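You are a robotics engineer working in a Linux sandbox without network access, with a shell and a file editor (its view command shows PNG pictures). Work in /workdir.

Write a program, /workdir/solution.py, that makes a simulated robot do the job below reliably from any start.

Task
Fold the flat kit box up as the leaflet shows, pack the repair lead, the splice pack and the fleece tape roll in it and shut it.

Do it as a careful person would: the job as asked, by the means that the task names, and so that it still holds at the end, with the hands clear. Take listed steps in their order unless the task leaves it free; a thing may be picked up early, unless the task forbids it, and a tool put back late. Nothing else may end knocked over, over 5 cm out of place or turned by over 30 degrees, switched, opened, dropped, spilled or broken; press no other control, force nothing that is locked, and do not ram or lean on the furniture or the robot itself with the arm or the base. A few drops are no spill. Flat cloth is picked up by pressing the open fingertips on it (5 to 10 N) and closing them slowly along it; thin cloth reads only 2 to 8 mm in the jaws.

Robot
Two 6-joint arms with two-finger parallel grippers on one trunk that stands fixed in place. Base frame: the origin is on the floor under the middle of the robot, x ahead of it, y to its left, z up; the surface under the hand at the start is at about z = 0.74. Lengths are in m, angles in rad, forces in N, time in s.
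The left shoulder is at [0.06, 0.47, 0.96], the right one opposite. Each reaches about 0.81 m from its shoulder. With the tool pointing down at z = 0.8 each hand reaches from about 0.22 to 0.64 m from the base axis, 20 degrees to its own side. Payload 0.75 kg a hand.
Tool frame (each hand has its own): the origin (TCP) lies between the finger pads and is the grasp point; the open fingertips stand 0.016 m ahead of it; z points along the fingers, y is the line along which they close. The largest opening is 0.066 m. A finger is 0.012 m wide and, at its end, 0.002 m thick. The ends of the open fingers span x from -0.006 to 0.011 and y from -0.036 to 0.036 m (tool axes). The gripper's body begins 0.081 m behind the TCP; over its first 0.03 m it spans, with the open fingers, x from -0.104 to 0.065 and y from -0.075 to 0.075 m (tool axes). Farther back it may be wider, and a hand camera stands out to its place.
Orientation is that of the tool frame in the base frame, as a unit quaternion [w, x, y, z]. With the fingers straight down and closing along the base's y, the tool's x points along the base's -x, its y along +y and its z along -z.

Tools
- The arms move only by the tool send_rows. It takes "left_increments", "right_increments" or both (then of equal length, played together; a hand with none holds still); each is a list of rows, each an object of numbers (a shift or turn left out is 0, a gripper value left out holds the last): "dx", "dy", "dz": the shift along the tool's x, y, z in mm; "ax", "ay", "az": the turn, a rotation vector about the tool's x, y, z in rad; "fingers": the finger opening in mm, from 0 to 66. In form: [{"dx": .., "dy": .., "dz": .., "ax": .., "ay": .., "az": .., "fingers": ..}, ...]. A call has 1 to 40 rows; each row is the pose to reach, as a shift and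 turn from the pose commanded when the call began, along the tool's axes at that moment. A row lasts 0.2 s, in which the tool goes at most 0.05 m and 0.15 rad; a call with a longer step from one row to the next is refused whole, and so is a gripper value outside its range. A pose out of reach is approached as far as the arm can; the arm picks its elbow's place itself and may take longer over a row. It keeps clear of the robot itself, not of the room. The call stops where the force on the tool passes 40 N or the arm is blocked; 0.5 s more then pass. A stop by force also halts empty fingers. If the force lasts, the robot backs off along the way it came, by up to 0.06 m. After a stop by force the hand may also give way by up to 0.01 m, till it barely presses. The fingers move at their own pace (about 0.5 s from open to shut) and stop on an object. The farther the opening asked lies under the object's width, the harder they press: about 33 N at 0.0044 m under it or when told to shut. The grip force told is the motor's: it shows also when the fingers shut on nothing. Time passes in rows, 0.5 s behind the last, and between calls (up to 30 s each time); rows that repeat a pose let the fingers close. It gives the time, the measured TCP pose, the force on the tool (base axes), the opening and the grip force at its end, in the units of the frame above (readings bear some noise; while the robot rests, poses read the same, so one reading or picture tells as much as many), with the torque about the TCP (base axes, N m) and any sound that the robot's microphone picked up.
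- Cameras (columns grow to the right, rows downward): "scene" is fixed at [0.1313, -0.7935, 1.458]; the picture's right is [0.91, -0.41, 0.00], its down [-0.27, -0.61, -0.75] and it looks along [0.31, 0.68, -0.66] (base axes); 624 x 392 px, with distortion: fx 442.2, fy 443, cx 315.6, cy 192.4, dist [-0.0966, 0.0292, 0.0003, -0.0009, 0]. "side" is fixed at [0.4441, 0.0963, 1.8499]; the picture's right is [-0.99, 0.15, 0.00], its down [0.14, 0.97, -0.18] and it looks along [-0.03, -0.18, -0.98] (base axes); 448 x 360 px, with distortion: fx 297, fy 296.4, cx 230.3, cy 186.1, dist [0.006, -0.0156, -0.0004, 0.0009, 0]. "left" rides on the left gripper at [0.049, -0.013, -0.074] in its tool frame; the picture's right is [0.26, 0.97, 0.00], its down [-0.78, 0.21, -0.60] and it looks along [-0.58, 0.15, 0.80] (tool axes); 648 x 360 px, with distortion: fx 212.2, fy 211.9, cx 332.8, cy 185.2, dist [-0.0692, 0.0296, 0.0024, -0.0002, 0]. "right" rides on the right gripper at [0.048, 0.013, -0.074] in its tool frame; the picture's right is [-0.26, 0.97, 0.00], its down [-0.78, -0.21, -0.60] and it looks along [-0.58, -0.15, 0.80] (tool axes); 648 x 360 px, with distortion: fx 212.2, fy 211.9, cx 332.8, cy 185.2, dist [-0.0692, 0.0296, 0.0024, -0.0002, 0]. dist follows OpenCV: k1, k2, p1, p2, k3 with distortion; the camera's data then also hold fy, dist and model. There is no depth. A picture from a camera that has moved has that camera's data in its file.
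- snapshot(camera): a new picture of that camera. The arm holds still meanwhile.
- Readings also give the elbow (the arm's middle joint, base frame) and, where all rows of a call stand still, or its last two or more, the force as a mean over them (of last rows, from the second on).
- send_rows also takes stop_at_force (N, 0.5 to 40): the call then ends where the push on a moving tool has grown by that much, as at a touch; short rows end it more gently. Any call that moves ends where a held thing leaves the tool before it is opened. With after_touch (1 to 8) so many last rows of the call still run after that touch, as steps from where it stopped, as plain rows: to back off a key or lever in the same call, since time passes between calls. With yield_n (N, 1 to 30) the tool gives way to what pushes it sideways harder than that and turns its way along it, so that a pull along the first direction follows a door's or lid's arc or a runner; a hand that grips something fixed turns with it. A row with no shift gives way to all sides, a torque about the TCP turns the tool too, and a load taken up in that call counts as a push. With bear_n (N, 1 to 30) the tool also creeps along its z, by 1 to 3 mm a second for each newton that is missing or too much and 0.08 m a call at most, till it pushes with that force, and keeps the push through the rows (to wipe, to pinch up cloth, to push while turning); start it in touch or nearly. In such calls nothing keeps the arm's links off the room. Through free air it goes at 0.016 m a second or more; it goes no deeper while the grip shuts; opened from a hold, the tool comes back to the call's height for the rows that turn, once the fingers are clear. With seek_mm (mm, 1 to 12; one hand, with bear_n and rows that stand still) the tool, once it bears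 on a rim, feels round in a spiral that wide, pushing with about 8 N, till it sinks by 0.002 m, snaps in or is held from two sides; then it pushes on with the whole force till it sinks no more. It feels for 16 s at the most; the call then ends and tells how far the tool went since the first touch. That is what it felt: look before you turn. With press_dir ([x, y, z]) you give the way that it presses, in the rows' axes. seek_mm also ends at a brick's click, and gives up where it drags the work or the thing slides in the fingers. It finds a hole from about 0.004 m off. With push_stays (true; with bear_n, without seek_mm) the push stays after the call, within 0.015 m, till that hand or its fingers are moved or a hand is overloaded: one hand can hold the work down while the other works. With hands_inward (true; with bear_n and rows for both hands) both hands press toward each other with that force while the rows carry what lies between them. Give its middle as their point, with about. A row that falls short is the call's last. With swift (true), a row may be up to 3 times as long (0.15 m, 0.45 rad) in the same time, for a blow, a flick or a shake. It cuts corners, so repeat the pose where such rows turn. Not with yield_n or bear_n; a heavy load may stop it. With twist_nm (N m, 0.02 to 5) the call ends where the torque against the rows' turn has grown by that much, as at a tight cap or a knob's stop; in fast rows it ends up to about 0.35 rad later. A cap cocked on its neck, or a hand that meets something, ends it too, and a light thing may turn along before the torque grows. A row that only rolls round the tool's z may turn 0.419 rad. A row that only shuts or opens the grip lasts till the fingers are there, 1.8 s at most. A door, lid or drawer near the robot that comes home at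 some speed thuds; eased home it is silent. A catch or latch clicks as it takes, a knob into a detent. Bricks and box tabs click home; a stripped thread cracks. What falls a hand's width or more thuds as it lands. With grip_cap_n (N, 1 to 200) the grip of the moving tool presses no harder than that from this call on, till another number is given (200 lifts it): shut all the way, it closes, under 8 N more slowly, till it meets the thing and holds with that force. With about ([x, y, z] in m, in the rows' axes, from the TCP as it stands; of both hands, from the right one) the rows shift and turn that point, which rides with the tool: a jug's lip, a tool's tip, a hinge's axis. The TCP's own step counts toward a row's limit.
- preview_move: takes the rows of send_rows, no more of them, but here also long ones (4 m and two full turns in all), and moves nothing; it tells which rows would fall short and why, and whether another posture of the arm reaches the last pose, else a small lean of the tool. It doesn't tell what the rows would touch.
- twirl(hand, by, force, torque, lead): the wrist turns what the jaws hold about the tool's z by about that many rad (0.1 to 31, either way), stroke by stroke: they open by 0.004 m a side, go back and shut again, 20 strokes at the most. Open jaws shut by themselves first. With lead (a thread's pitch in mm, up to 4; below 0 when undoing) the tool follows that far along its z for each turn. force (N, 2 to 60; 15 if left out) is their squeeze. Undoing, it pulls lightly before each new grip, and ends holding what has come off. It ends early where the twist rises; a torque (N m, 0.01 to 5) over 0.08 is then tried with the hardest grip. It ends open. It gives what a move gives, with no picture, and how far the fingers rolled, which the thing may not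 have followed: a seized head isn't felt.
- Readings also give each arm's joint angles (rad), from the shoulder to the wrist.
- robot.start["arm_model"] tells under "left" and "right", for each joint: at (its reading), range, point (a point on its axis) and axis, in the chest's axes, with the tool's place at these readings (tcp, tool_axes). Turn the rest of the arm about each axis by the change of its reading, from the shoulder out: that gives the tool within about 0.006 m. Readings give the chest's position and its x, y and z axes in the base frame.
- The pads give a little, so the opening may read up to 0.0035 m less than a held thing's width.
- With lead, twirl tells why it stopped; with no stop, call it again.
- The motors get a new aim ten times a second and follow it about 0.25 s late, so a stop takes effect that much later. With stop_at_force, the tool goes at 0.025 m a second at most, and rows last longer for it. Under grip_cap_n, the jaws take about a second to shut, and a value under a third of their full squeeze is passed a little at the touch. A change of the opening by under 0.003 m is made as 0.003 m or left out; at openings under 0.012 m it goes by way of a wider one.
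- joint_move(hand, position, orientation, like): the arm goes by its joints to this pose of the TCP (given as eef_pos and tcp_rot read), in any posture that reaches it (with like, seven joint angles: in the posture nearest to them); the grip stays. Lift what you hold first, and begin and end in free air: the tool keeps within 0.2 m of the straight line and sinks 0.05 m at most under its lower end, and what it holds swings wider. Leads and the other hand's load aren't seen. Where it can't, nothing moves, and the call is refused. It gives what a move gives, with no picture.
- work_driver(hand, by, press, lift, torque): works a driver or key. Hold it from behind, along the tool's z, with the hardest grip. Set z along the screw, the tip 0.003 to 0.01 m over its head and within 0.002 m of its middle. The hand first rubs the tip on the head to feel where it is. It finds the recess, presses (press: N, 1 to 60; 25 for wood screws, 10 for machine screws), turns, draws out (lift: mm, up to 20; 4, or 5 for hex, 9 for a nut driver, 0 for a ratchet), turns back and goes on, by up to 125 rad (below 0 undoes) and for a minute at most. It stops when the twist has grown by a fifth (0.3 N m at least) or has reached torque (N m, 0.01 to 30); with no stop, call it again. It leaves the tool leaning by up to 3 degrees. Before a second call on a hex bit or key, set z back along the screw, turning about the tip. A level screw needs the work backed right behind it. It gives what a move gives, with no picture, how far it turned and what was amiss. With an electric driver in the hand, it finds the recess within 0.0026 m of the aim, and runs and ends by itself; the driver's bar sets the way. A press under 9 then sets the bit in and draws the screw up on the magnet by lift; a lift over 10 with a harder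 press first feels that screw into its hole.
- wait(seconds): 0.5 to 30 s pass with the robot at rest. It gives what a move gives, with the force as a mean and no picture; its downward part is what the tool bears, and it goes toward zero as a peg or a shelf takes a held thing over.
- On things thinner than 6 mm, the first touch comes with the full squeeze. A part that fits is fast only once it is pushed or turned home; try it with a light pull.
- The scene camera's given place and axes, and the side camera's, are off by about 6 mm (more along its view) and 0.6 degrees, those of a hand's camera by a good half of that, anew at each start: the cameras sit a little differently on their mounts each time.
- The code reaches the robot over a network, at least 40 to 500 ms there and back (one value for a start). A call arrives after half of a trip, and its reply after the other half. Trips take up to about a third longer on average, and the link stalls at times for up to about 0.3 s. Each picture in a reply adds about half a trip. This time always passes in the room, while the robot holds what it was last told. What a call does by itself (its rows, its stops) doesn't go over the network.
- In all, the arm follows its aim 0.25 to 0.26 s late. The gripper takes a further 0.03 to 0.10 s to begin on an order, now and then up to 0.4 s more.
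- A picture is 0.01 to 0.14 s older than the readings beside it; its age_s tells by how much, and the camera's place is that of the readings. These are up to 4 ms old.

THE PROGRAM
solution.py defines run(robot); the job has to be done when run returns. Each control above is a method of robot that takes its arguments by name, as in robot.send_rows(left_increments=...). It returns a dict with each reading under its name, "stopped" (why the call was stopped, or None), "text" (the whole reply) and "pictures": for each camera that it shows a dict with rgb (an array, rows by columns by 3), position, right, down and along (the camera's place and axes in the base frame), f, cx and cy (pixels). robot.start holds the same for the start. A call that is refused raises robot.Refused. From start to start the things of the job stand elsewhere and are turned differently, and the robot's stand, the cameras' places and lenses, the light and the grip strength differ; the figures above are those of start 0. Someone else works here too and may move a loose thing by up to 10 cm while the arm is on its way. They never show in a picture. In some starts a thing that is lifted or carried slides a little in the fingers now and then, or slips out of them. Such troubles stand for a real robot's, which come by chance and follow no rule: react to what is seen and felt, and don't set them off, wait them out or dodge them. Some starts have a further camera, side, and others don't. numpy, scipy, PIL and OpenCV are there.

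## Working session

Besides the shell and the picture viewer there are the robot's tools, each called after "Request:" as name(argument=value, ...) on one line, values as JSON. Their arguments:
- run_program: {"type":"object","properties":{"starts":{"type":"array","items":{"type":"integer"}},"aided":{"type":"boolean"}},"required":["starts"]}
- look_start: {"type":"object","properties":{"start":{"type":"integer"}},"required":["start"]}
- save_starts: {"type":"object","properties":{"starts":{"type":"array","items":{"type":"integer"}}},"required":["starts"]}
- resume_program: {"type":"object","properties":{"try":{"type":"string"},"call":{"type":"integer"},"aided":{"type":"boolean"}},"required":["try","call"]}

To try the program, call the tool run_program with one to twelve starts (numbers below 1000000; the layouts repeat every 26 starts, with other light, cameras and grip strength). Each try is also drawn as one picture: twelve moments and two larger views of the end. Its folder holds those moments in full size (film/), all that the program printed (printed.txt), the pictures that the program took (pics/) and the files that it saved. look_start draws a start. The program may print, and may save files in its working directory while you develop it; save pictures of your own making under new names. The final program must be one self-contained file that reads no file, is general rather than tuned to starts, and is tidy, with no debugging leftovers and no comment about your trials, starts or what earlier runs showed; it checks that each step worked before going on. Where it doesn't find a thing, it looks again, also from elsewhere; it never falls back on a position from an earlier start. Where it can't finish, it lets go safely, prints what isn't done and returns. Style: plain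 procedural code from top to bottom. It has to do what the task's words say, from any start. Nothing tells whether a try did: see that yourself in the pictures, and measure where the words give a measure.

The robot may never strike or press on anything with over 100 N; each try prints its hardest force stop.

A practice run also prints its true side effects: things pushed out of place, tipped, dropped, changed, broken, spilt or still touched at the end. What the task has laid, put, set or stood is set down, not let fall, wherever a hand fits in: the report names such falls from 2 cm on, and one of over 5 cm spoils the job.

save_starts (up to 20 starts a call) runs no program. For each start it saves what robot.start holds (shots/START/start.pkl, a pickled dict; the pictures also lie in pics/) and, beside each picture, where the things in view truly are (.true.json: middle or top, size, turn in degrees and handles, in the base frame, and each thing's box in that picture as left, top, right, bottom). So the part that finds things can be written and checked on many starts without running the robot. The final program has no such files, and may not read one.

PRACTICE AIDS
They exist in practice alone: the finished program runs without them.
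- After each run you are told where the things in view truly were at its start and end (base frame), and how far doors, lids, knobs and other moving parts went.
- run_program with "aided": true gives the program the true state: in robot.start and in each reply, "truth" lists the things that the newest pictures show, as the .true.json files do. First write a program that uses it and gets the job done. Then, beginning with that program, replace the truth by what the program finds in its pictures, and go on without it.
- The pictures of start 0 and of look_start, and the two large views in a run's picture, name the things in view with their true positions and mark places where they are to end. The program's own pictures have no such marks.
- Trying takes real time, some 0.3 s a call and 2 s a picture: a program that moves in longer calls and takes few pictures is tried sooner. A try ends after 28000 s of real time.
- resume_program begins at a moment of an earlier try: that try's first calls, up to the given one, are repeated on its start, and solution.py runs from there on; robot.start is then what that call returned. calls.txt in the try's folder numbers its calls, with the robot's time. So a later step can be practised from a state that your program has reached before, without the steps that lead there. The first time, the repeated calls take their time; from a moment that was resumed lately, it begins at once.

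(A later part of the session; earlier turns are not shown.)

View /workdir/v/a.png

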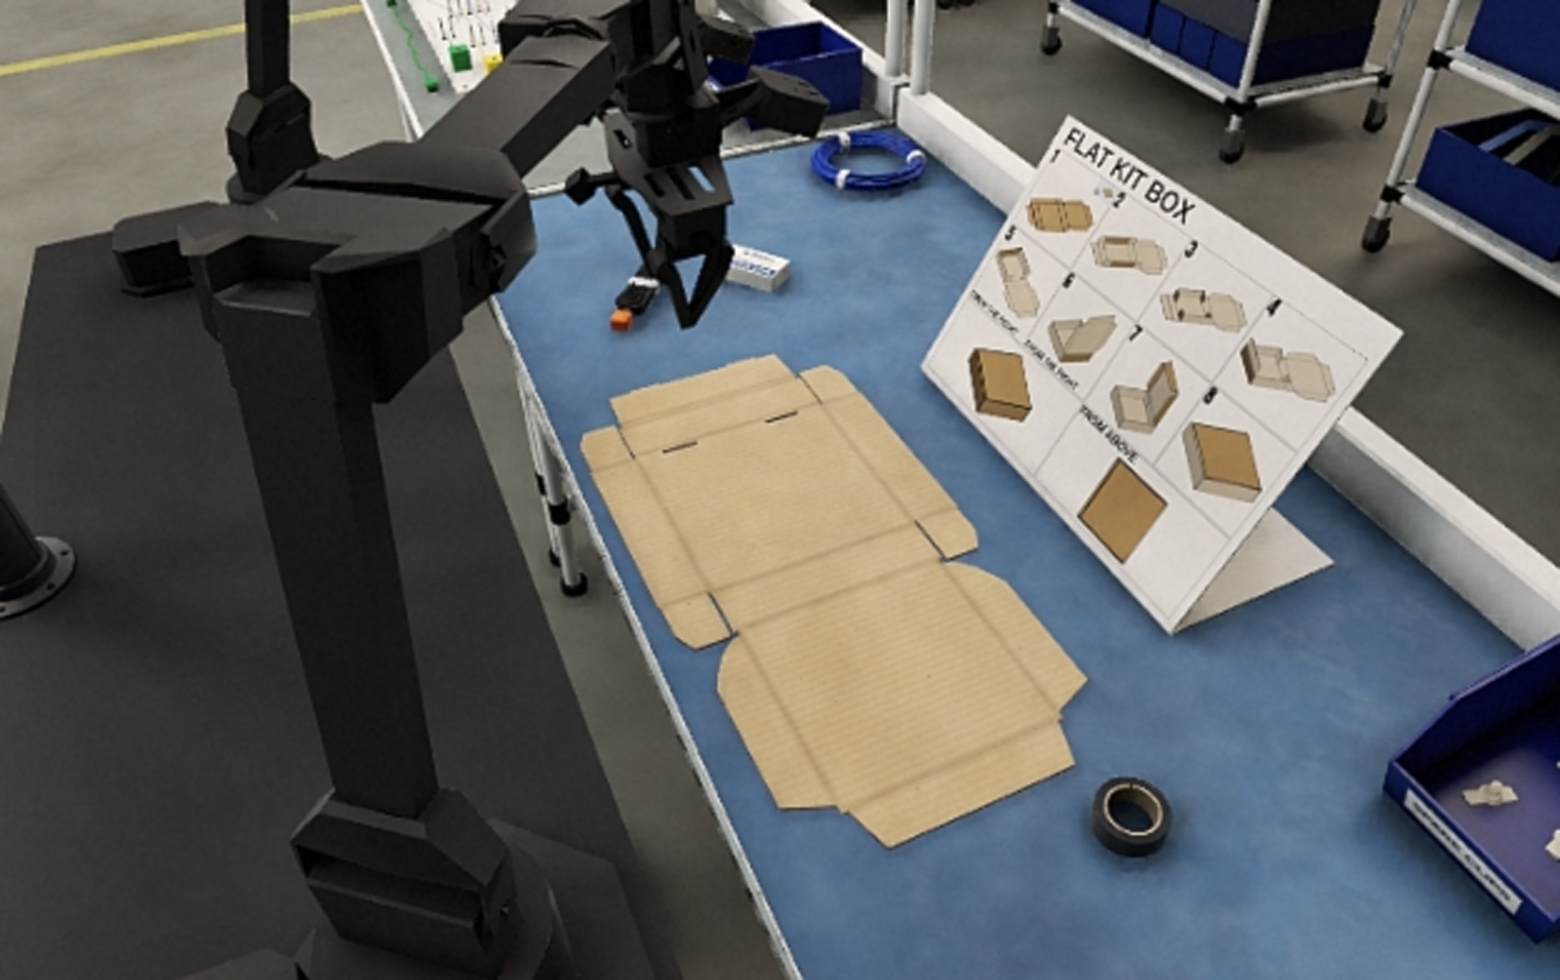

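View /workdir/v/b.png

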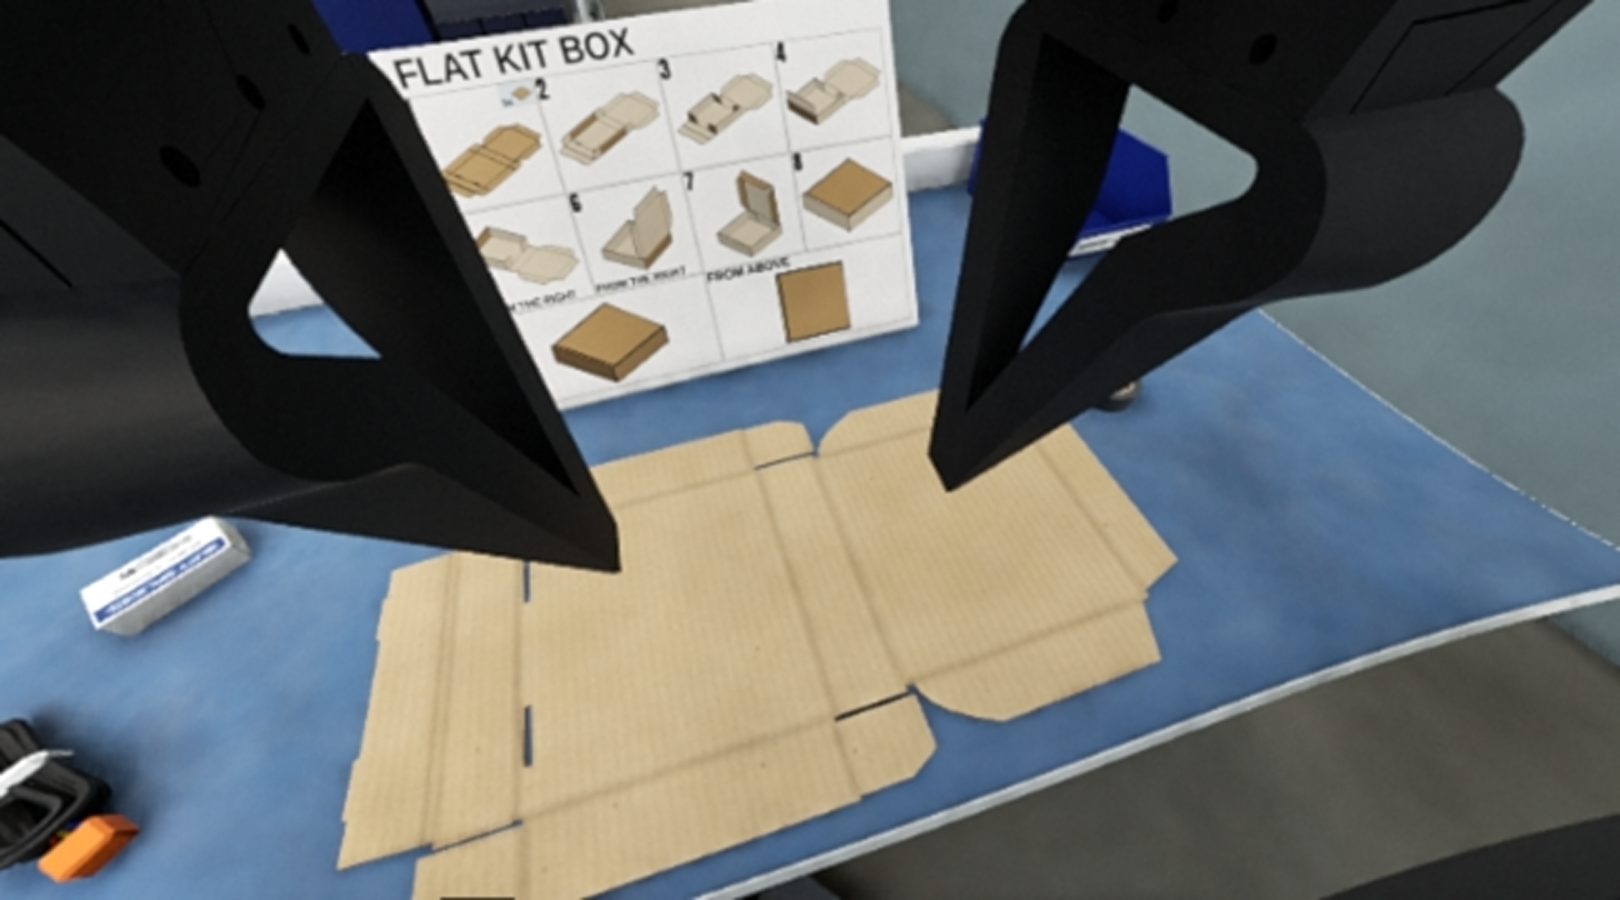

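View /workdir/v/scene0.jpg

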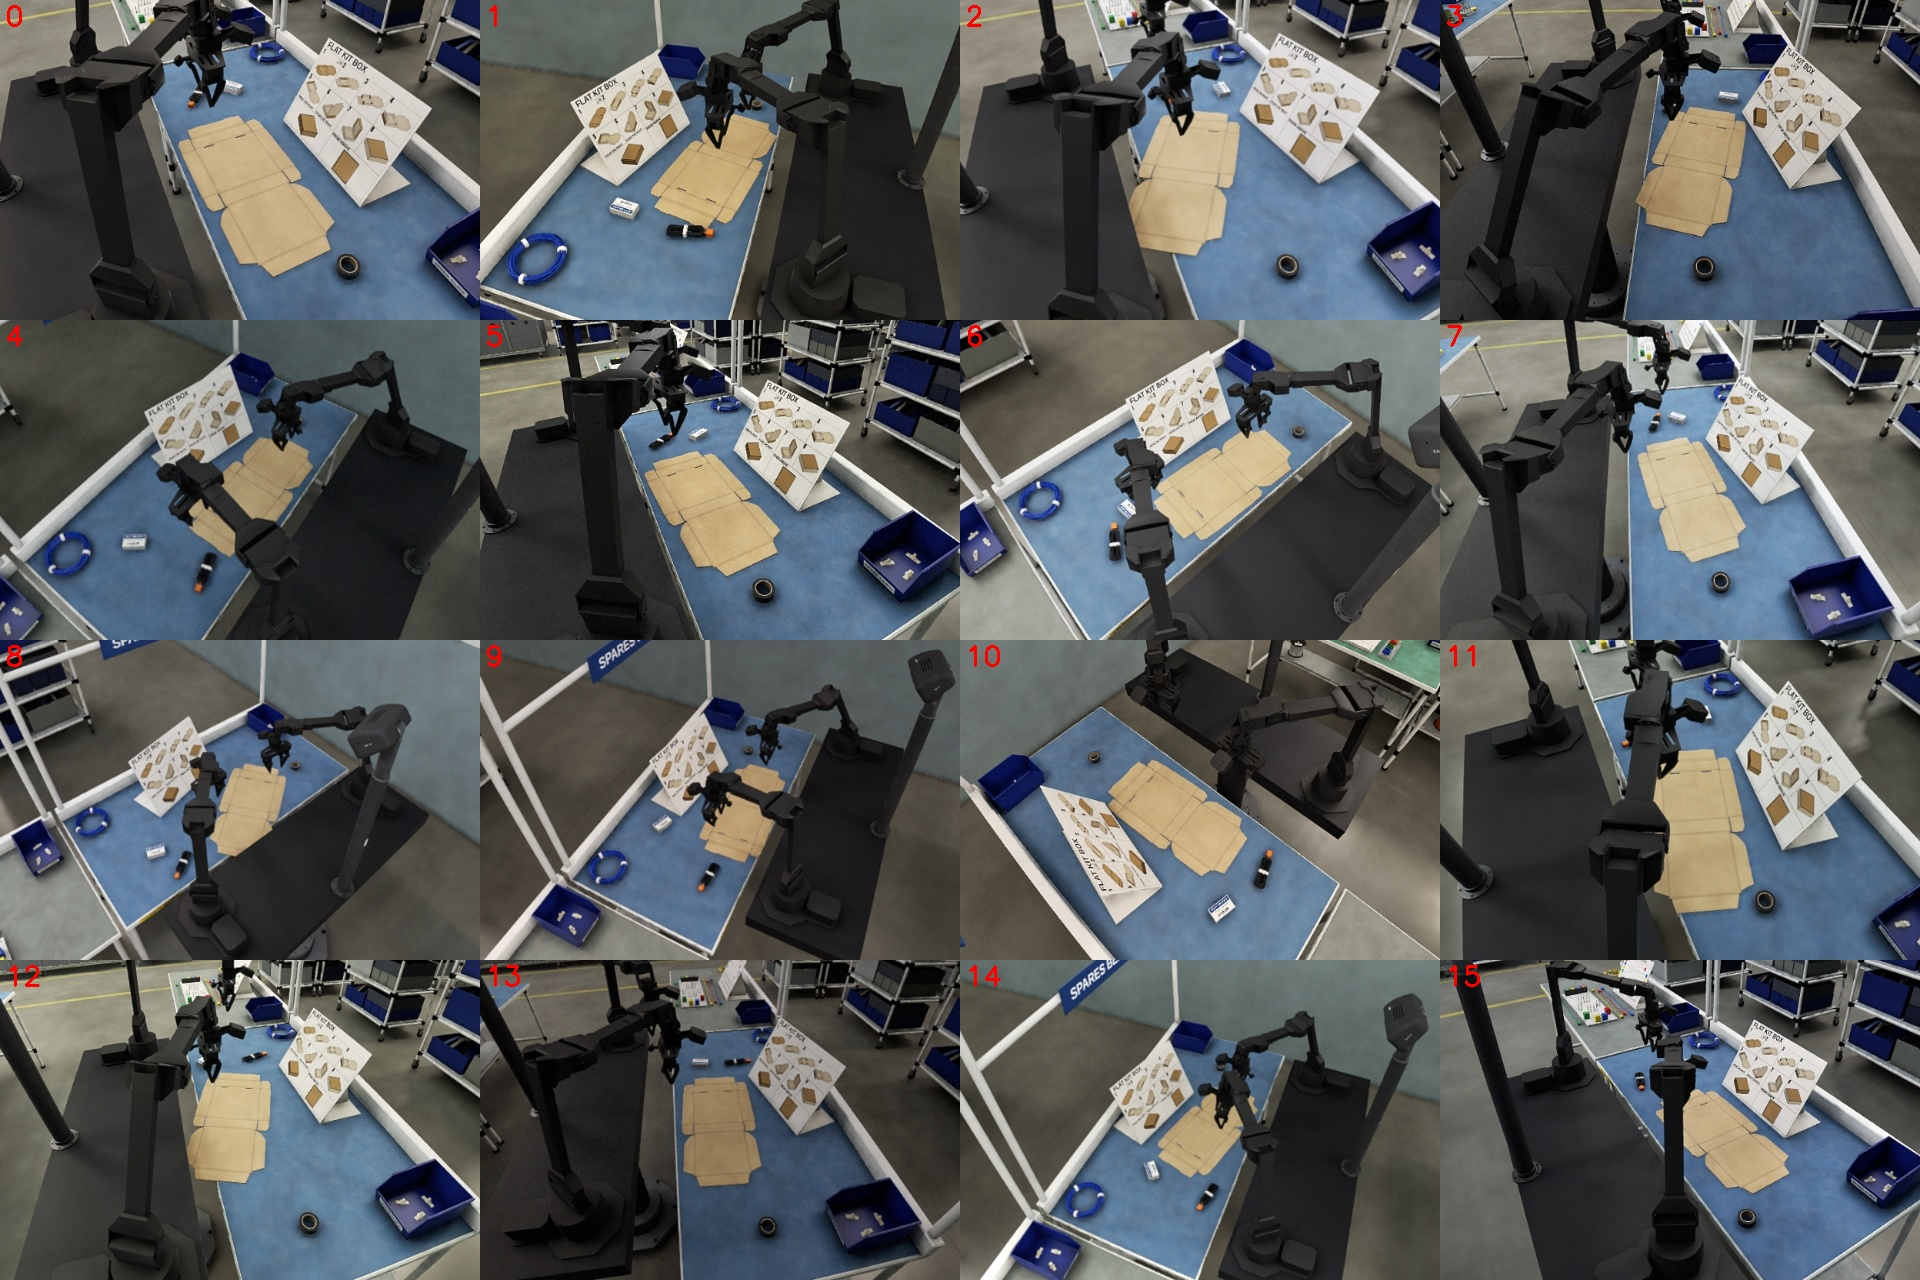

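View /workdir/v/scene1.jpg

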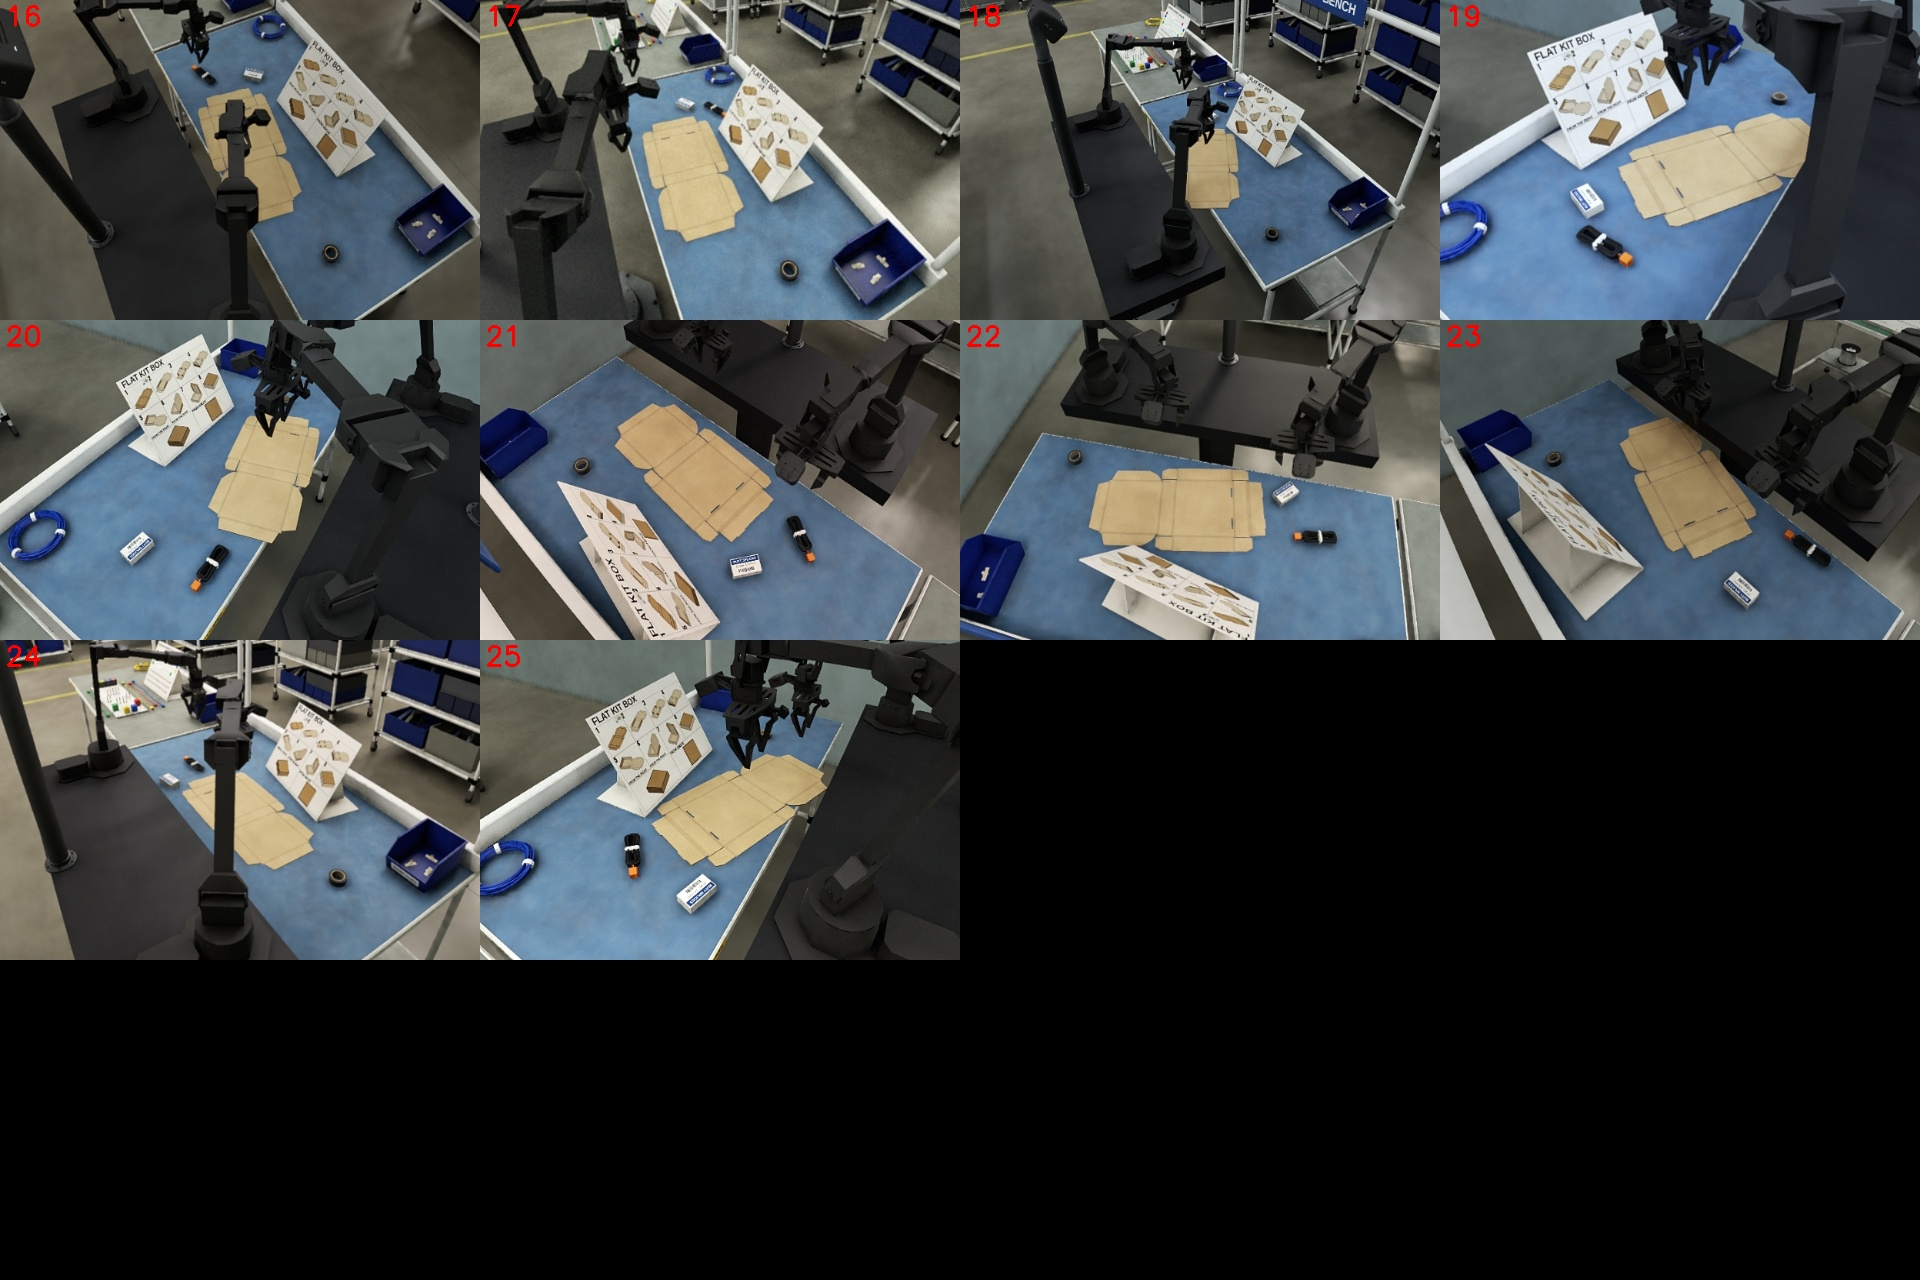

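View /workdir/v/side0.jpg

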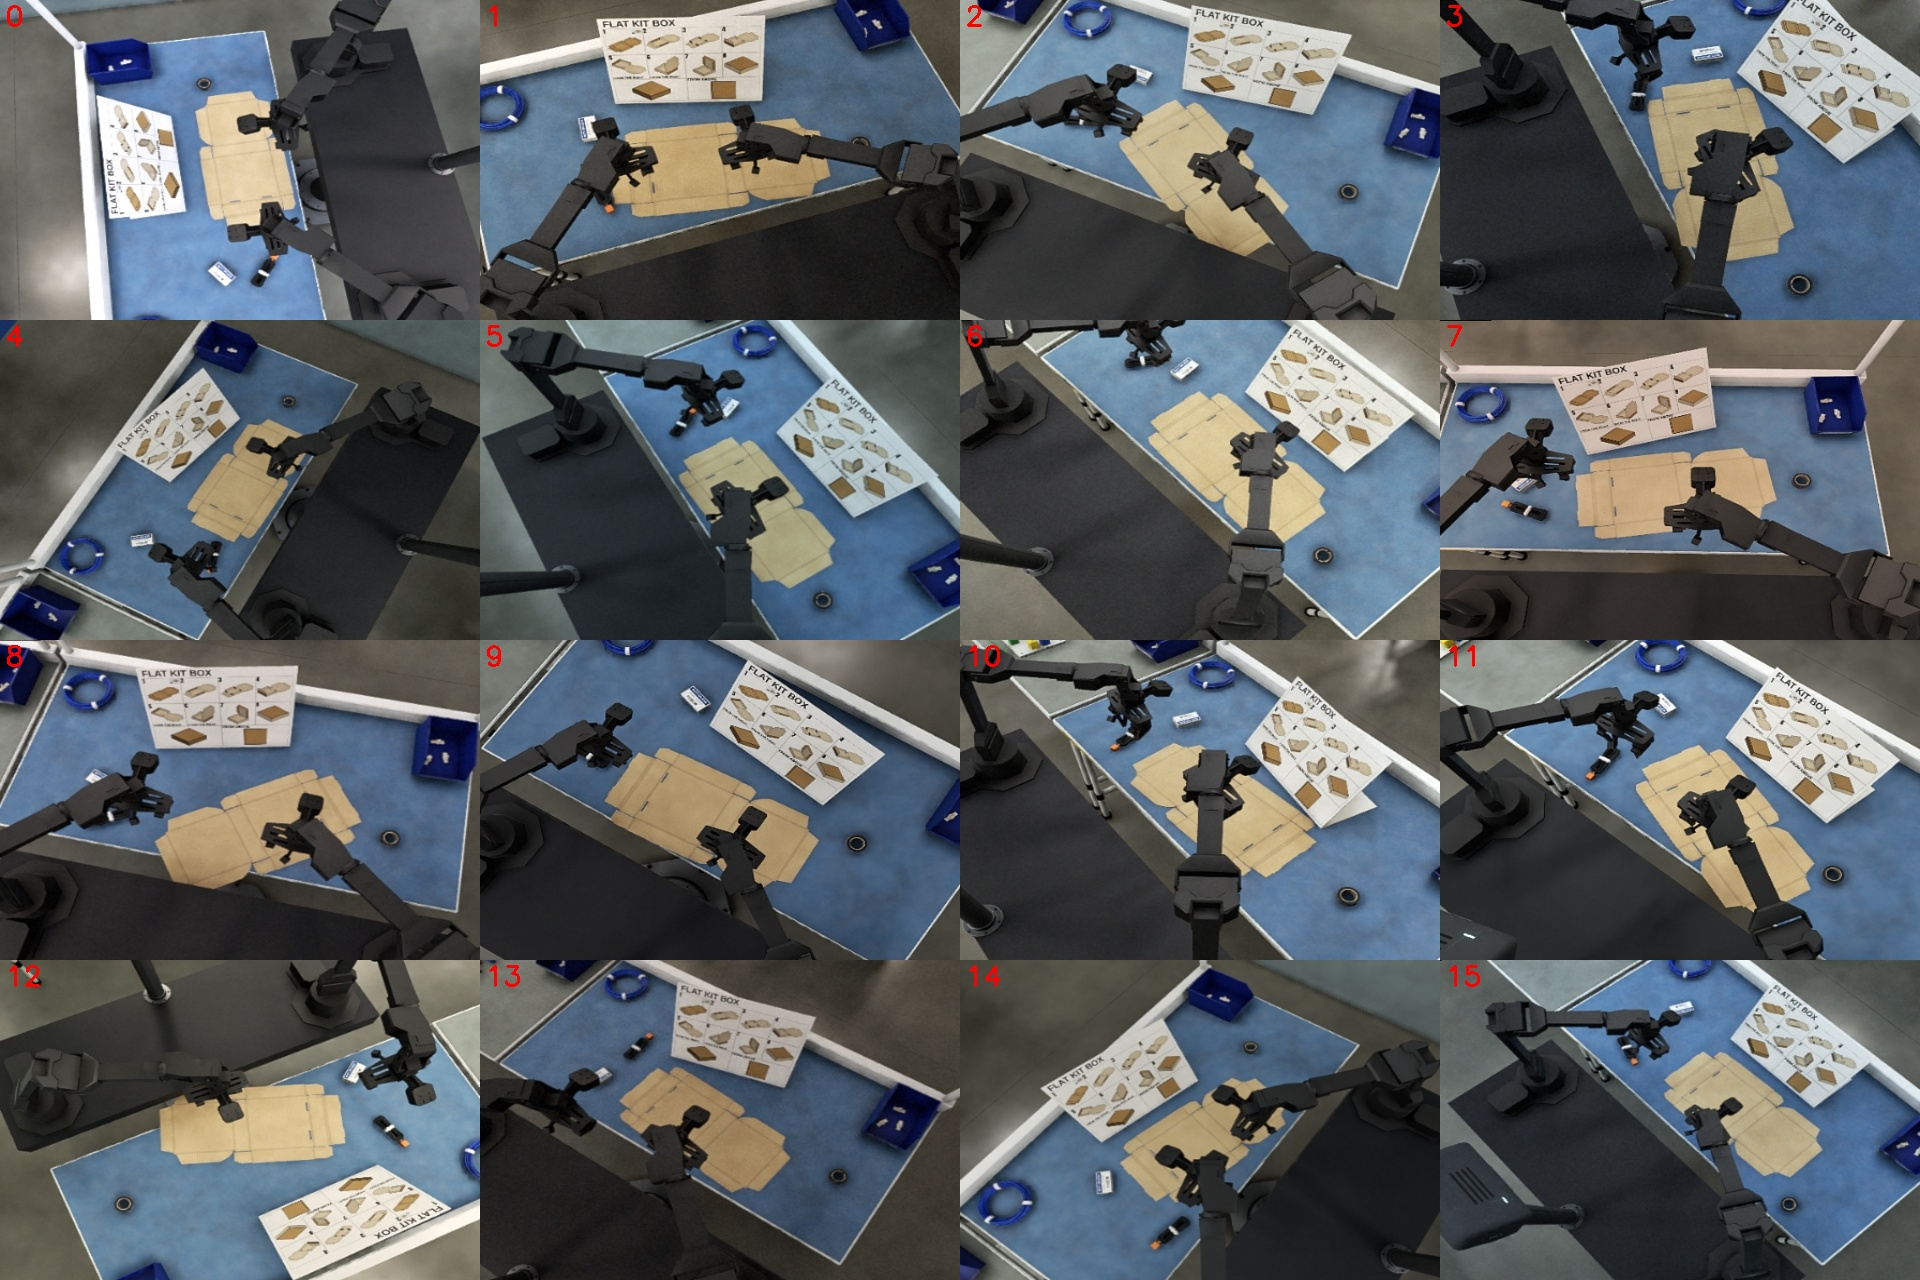

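View /workdir/v/side1.jpg

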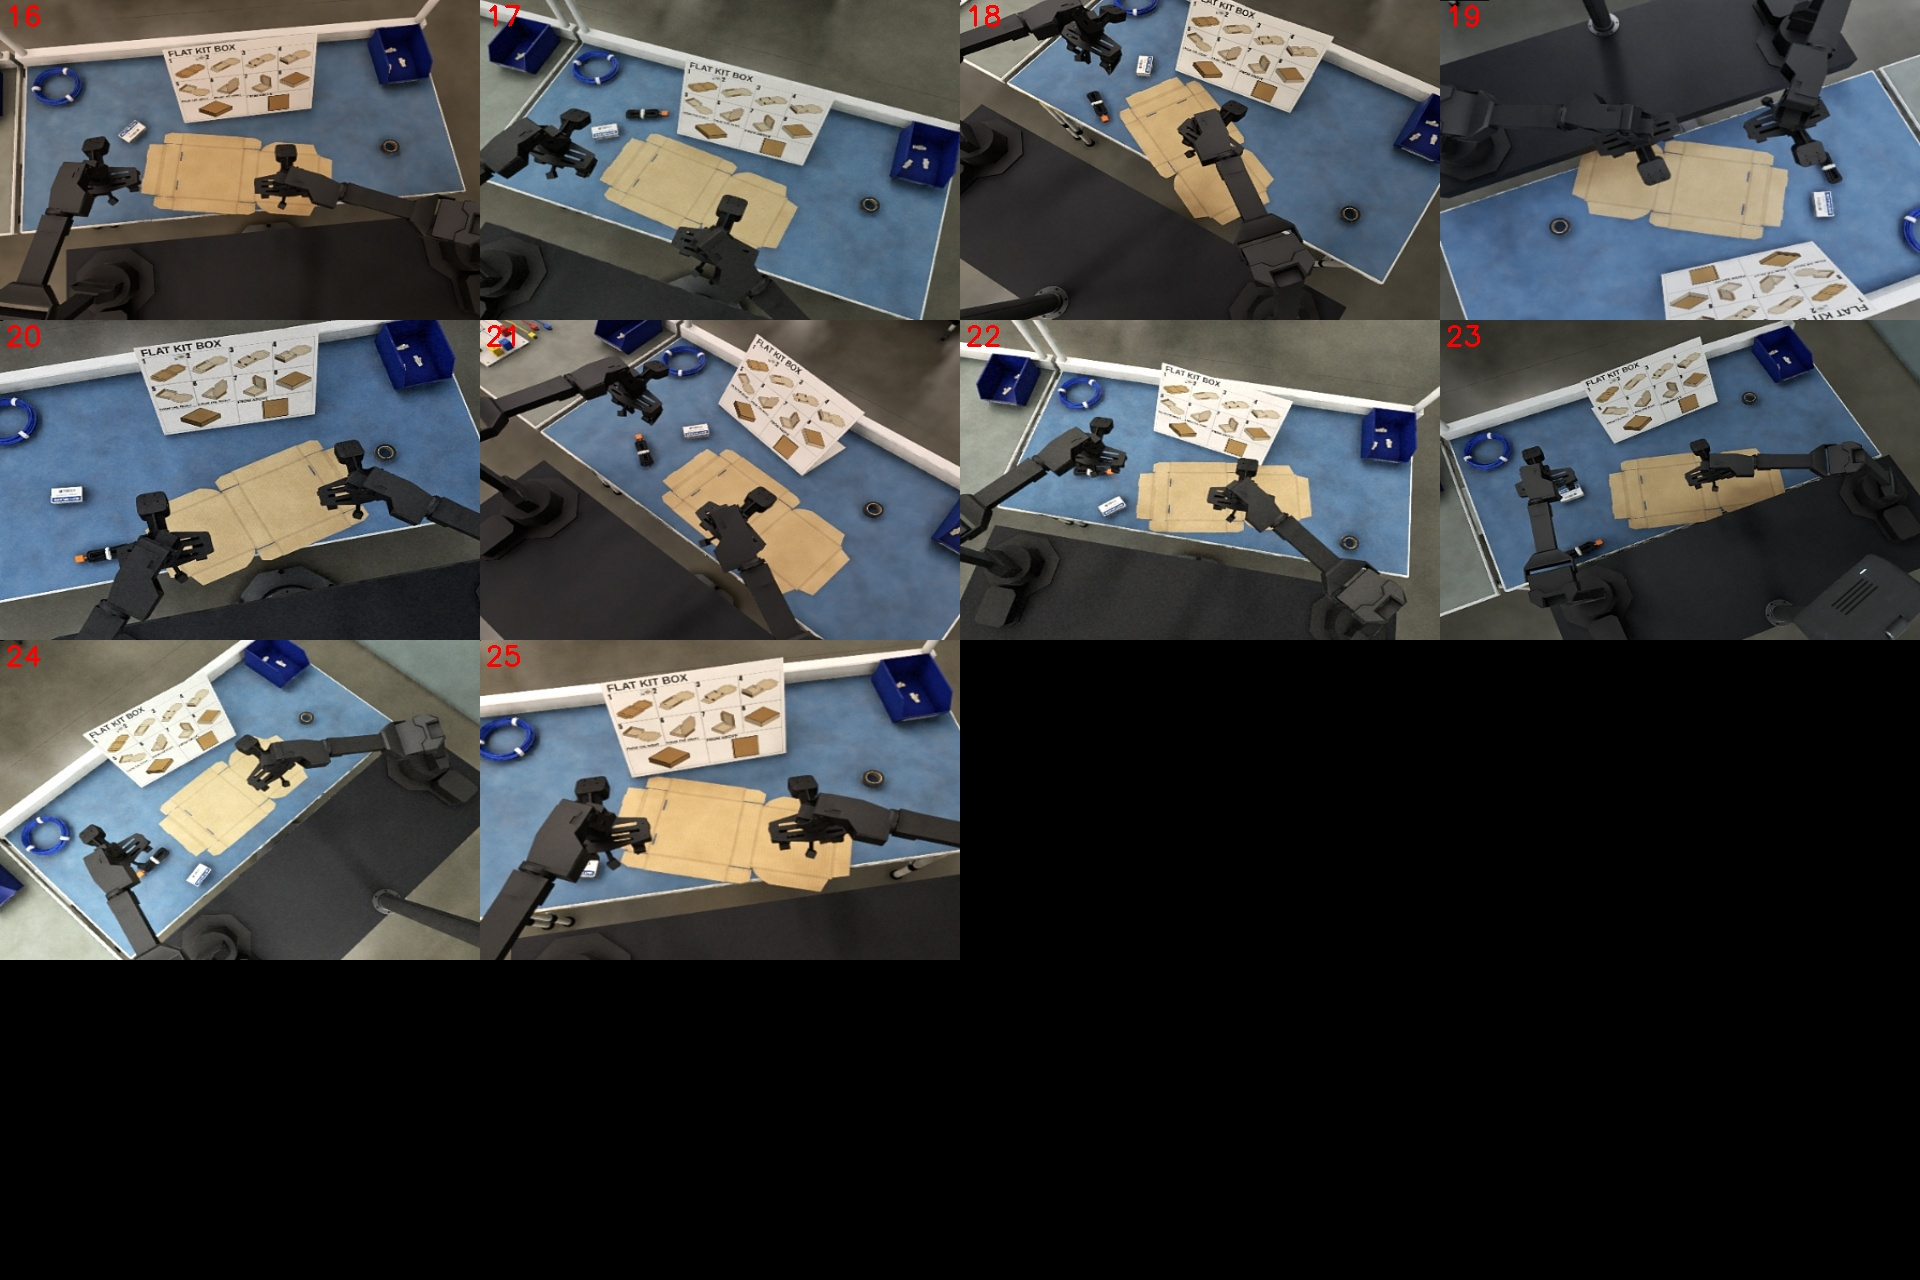

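```bash
cd /workdir; cat > geo0.py <<'E'
import json, numpy as np, collections
acc=collections.defaultdict(list)
for s in range(26):
    T={}
    for c in ['scene','side','left','right']:
        try:
            for t in json.load(open(f'/workdir/shots/{s}/pics/000_{c}.true.json'))['things']: T[t['name']]=t
        except Exception as e: pass
    b=T['flat kit box']; c=np.array(b['centre'])
    d=np.array(T['flat kit box lid']['centre'])-np.array(T['flat kit box inner wall']['centre'])
    yaw=np.arctan2(d[1],d[0])-np.pi/2
    R=np.array([[np.cos(yaw),-np.sin(yaw),0],[np.sin(yaw),np.cos(yaw),0],[0,0,1]])
    for n,t in T.items():
        if not n.startswith('flat'): continue
        for k in ['centre','pivot','top']:
            if k in t: acc[n,k].append(R.T@(np.array(t[k])-c))
        if 'handles' in t: acc[n,'h'].append(R.T@(np.array(t['handles'][0])-c))
        if 'axis' in t: acc[n,'axis'].append(R.T@np.array(t['axis'])/1000)
        if 'now' in t: acc[n,'now'].append(np.array([t['now']]*3)/1000)
for k,v in acc.items(): print(k,len(v),np.round(np.mean(v,0)*1000,1),np.round(np.std(v,0)*1000,1))
E
python3 geo0.py
```

```text
Traceback (most recent call last):
  File "/workdir/geo0.py", line 10, in <module>
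    d=np.array(T['flat kit box lid']['centre'])-np.array(T['flat kit box inner wall']['centre'])
                                                         ~^^^^^^^^^^^^^^^^^^^^^^^^^^^
KeyError: 'flat kit box inner wall'
```

```bash
cd /workdir; python3 - <<'E'
import re
s=open('geo0.py').read()
s=s.replace("""    d=np.array(T['flat kit box lid']['centre'])-np.array(T['flat kit box inner wall']['centre'])
    yaw=np.arctan2(d[1],d[0])-np.pi/2""","""    P=np.array([t['centre'] for n,t in T.items() if n.startswith('flat') and 'centre' in t and 'left' not in n and 'right' not in n])
    u,sv,vt=np.linalg.svd(P-P.mean(0)); d=vt[0]
    yaw=np.arctan2(d[1],d[0])-np.pi/2
    if np.cos(yaw-np.radians(b['yaw']))<0: yaw+=np.pi""")
open('geo0.py','w').write(s)
E
python3 geo0.py
```

```text
('flat kit box', 'centre') 26 [0. 0. 0.] [0. 0. 0.]
('flat kit box inside', 'top') 26 [-0.2  1.8  2. ] [0.3 0.4 0. ]
('flat kit box inner wall', 'centre') 22 [  -0.2 -179.9    0. ] [0.4 0.4 0. ]
('flat kit box inner wall', 'pivot') 22 [-1.000e-01 -1.562e+02  0.000e+00] [0.5 0.4 0. ]
('flat kit box inner wall', 'h') 22 [   0.  -195.6    0. ] [0.4 0.3 0. ]
('flat kit box inner wall', 'axis') 22 [-1.  0.  0.] [0. 0. 0.]
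('flat kit box inner wall', 'now') 22 [0. 0. 0.] [0. 0. 0.]
('flat kit box wall top', 'centre') 23 [-1.000e-01 -1.531e+02  0.000e+00] [0.3 0.4 0. ]
('flat kit box wall top', 'pivot') 23 [-1.000e-01 -1.495e+02  0.000e+00] [0.3 0.4 0. ]
('flat kit box wall top', 'axis') 23 [-1.  0.  0.] [0. 0. 0.]
('flat kit box wall top', 'now') 23 [0. 0. 0.] [0. 0. 0.]
('flat kit box front wall', 'centre') 26 [  -0.2 -125.7    0. ] [0.4 0.4 0. ]
('flat kit box front wall', 'pivot') 26 [  -0.2 -101.5    0. ] [0.4 0.4 0. ]
('flat kit box front wall', 'axis') 26 [-1.  0.  0.] [0. 0. 0.]
('flat kit box front wall', 'now') 26 [0. 0. 0.] [0. 0. 0.]
('flat kit box right front ear', 'centre') 20 [ 125.3 -127.4    0. ] [0.5 0.4 0. ]
('flat kit box right front ear', 'pivot') 20 [126.2 -98.2   0. ] [0.4 0.5 0. ]
('flat kit box right front ear', 'h') 20 [ 121.2 -150.1    0. ] [0.4 0.5 0. ]
('flat kit box right front ear', 'axis') 20 [-1.  0.  0.] [0. 0. 0.]
('flat kit box right front ear', 'now') 20 [0. 0. 0.] [0. 0. 0.]
('flat kit box left front ear', 'centre') 12 [-125.7 -127.5    0. ] [0.4 0.3 0. ]
('flat kit box left front ear', 'pivot') 12 [-126.3  -98.2    0. ] [0.5 0.4 0. ]
('flat kit box left front ear', 'h') 12 [-115.9 -150.1    0. ] [0.4 0.4 0. ]
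('flat kit box left front ear', 'axis') 12 [-1.  0.  0.] [0. 0. 0.]
('flat kit box left front ear', 'now') 12 [0. 0. 0.] [0. 0. 0.]
('flat kit box right back ear', 'centre') 24 [125.3 125.2   0. ] [0.4 0.3 0. ]
('flat kit box right back ear', 'pivot') 24 [126.1  98.3   0. ] [0.3 0.4 0. ]
('flat kit box right back ear', 'h') 24 [121.1 145.8   0. ] [0.5 0.4 0. ]
('flat kit box right back ear', 'axis') 24 [ 1. -0.  0.] [0. 0. 0.]
('flat kit box right back ear', 'now') 24 [0. 0. 0.] [0. 0. 0.]
('flat kit box right side', 'centre') 24 [125.6   0.2   0. ] [0.4 0.3 0. ]
('flat kit box right side', 'pivot') 24 [1.012e+02 1.000e-01 0.000e+00] [0.4 0.4 0. ]
('flat kit box right side', 'axis') 24 [-0. -1.  0.] [0. 0. 0.]
('flat kit box right side', 'now') 24 [0. 0. 0.] [0. 0. 0.]
('flat kit box back wall', 'centre') 26 [-1.000e-01  1.258e+02  0.000e+00] [0.4 0.4 0. ]
('flat kit box back wall', 'pivot') 26 [-1.000e-01  1.017e+02  0.000e+00] [0.4 0.4 0. ]
('flat kit box back wall', 'axis') 26 [ 1. -0.  0.] [0. 0. 0.]
('flat kit box back wall', 'now') 26 [0. 0. 0.] [0. 0. 0.]
('flat kit box right lid wing', 'centre') 25 [115.9 249.7   0. ] [0.4 0.4 0. ]
('flat kit box right lid wing', 'pivot') 25 [ 96.9 246.5   0. ] [0.5 0.4 0. ]
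('flat kit box right lid wing', 'h') 25 [128.8 260.5   0. ] [0.3 0.4 0. ]
('flat kit box right lid wing', 'axis') 25 [-0. -1.  0.] [0. 0. 0.]
('flat kit box right lid wing', 'now') 25 [0. 0. 0.] [0. 0. 0.]
('flat kit box left side', 'centre') 8 [-1.258e+02 -1.000e-01  0.000e+00] [0.5 0.4 0. ]
('flat kit box left side', 'pivot') 8 [-1.015e+02  1.000e-01  0.000e+00] [0.5 0.3 0. ]
('flat kit box left side', 'axis') 8 [0. 1. 0.] [0. 0. 0.]
('flat kit box left side', 'now') 8 [0. 0. 0.] [0. 0. 0.]
('flat kit box lid', 'centre') 26 [-2.000e-01  2.463e+02  0.000e+00] [0.4 0.4 0. ]
('flat kit box lid', 'pivot') 26 [-1.000e-01  1.497e+02  0.000e+00] [0.5 0.3 0. ]
('flat kit box lid', 'axis') 26 [ 1. -0.  0.] [0. 0. 0.]
('flat kit box lid', 'now') 26 [0. 0. 0.] [0. 0. 0.]
('flat kit box left back ear', 'centre') 18 [-125.5  125.3    0. ] [0.3 0.4 0. ]
('flat kit box left back ear', 'pivot') 18 [-126.4   98.3    0. ] [0.3 0.4 0. ]
('flat kit box left back ear', 'h') 18 [-115.9  145.7    0. ] [0.4 0.4 0. ]
('flat kit box left back ear', 'axis') 18 [1. 0. 0.] [0. 0. 0.]
('flat kit box left back ear', 'now') 18 [0. 0. 0.] [0. 0. 0.]
('flat kit box left lid wing', 'centre') 14 [-116.1  249.6    0. ] [0.4 0.4 0. ]
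('flat kit box left lid wing', 'pivot') 14 [-97.1 246.4   0. ] [0.4 0.4 0. ]
('flat kit box left lid wing', 'h') 14 [-129.2  260.4    0. ] [0.4 0.5 0. ]
('flat kit box left lid wing', 'axis') 14 [-0.  1.  0.] [0. 0. 0.]
('flat kit box left lid wing', 'now') 14 [0. 0. 0.] [0. 0. 0.]
('flat kit box lid flap', 'centre') 18 [-1.000e-01  3.623e+02  0.000e+00] [0.4 0.4 0. ]
('flat kit box lid flap', 'pivot') 18 [-1.000e-01  3.427e+02  0.000e+00] [0.4 0.4 0. ]
('flat kit box lid flap', 'h') 18 [-2.000e-01  3.748e+02  0.000e+00] [0.4 0.3 0. ]
('flat kit box lid flap', 'axis') 18 [ 1. -0.  0.] [0. 0. 0.]
('flat kit box lid flap', 'now') 18 [0. 0. 0.] [0. 0. 0.]
```

```bash
cd /workdir; cat > rect0.py <<'E'
import json, numpy as np, cv2, pickle
def proj(p,P):
    R=np.array([p['right'],p['down'],p['along']]); q=(P-p['position'])@R.T
    x=q[...,0]/q[...,2]; y=q[...,1]/q[...,2]; k1,k2,p1,p2,k3=p['dist']; r2=x*x+y*y
    g=1+k1*r2+k2*r2*r2+k3*r2**3
    return np.stack([p['f']*(x*g+2*p1*x*y+p2*(r2+2*x*x))+p['cx'], p['fy']*(y*g+p1*(r2+2*y*y)+2*p2*x*y)+p['cy']],-1)
out=[]
for s,c in [(0,'scene'),(22,'scene'),(21,'scene'),(17,'scene')]:
    d=pickle.load(open(f'shots/{s}/start.pkl','rb'))
    T={t['name']:t for t in json.load(open(f'shots/{s}/pics/000_{c}.true.json'))['things']}
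    b=T['flat kit box']; yaw=np.radians(b['yaw'])
    R=np.array([[np.cos(yaw),-np.sin(yaw),0],[np.sin(yaw),np.cos(yaw),0],[0,0,1]])
    X,Y=np.meshgrid(np.arange(-180,180,.75),np.arange(420,-250,-.75))
    P=np.stack([X/1e3,Y/1e3,0*X+.002],-1)@R.T+b['centre']
    uv=proj(d['pictures'][c],P).astype(np.float32)
    out.append(cv2.remap(d['pictures'][c]['rgb'][:,:,::-1],uv[...,0],uv[...,1],cv2.INTER_CUBIC))
cv2.imwrite('v/a.png',np.hstack(out))
E
python3 rect0.py
cat > solution.py <<'E'
import numpy as np, time, pickle
from scipy.spatial.transform import Rotation as Rot
def quatR(q): return Rot.from_quat([q[1],q[2],q[3],q[0]]).as_matrix()
DOWN=np.diag([-1.,1,-1])
def run(robot):
    s=robot.start
    cmd={h:(np.array(s[h+'_eef_pos']),quatR(s[h+'_tcp_rot'])) for h in ('left','right')}
    print([a for a in dir(robot) if not a.startswith('_')])
    def go(h,p,R,f=None,**kw):
        p0,R0=cmd[h]; d=R0.T@(np.array(p)-p0); w=Rot.from_matrix(R0.T@R).as_rotvec()
        n=int(max(np.linalg.norm(d)/0.03,np.linalg.norm(w)/0.1))+1
        rows=[dict(dx=d[0]*1e3*t,dy=d[1]*1e3*t,dz=d[2]*1e3*t,ax=w[0]*t,ay=w[1]*t,az=w[2]*t) for t in np.arange(1,n+1)/n]
        if f is not None:
            for r in rows: r['fingers']=f
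        t=time.time()
        r=robot.send_rows(**{h+'_increments':rows},**kw)
        cmd[h]=(np.array(p),R)
        print('GO',h,p,n,'real',round(time.time()-t,2),list(r.get('pictures',{})),'err',np.round((np.array(r[h+'_eef_pos'])-p)*1e3,1),np.round(np.degrees(Rot.from_matrix(quatR(r[h+'_tcp_rot'])@R.T).as_rotvec()),2))
        return r
    r=go('right',[0.52,-0.13,0.93],DOWN)
    print(r['text']); print(r.keys())
    t=time.time(); r=robot.snapshot(camera='right'); print(time.time()-t); print(r['text']); print(r.get('truth'))
    Rt=Rot.from_rotvec([0,-0.3,0]).as_matrix()@DOWN
    go('right',[0.60,-0.2,0.93],Rt); robot.snapshot(camera='right')
    go('right',[0.60,-0.1,0.93],Rt); robot.snapshot(camera='right')
    go('right',[0.60,0.0,0.93],Rt); robot.snapshot(camera='right')
    go('right',[0.57,-0.1,0.86],Rt); robot.snapshot(camera='right')
    go('right',[0.57,-0.22,0.86],Rt); robot.snapshot(camera='right')
    go('right',[0.40,-0.05,0.90],DOWN); robot.snapshot(camera='right')
    Rz=Rot.from_rotvec([0,0,-np.pi/2]).as_matrix()
    go('left',[0.40,0.15,0.90],Rz@Rot.from_rotvec([0,-0.5,0]).as_matrix()@DOWN); robot.snapshot(camera='left')
    go('right',[0.40,0.0,0.92],Rz.T@DOWN); robot.snapshot(camera='left'); robot.snapshot(camera='right')
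    go('right',[0.40,0.0,0.92],Rz.T@DOWN,0); robot.snapshot(camera='left'); robot.snapshot(camera='right')
E
```

```text
(no output)
```

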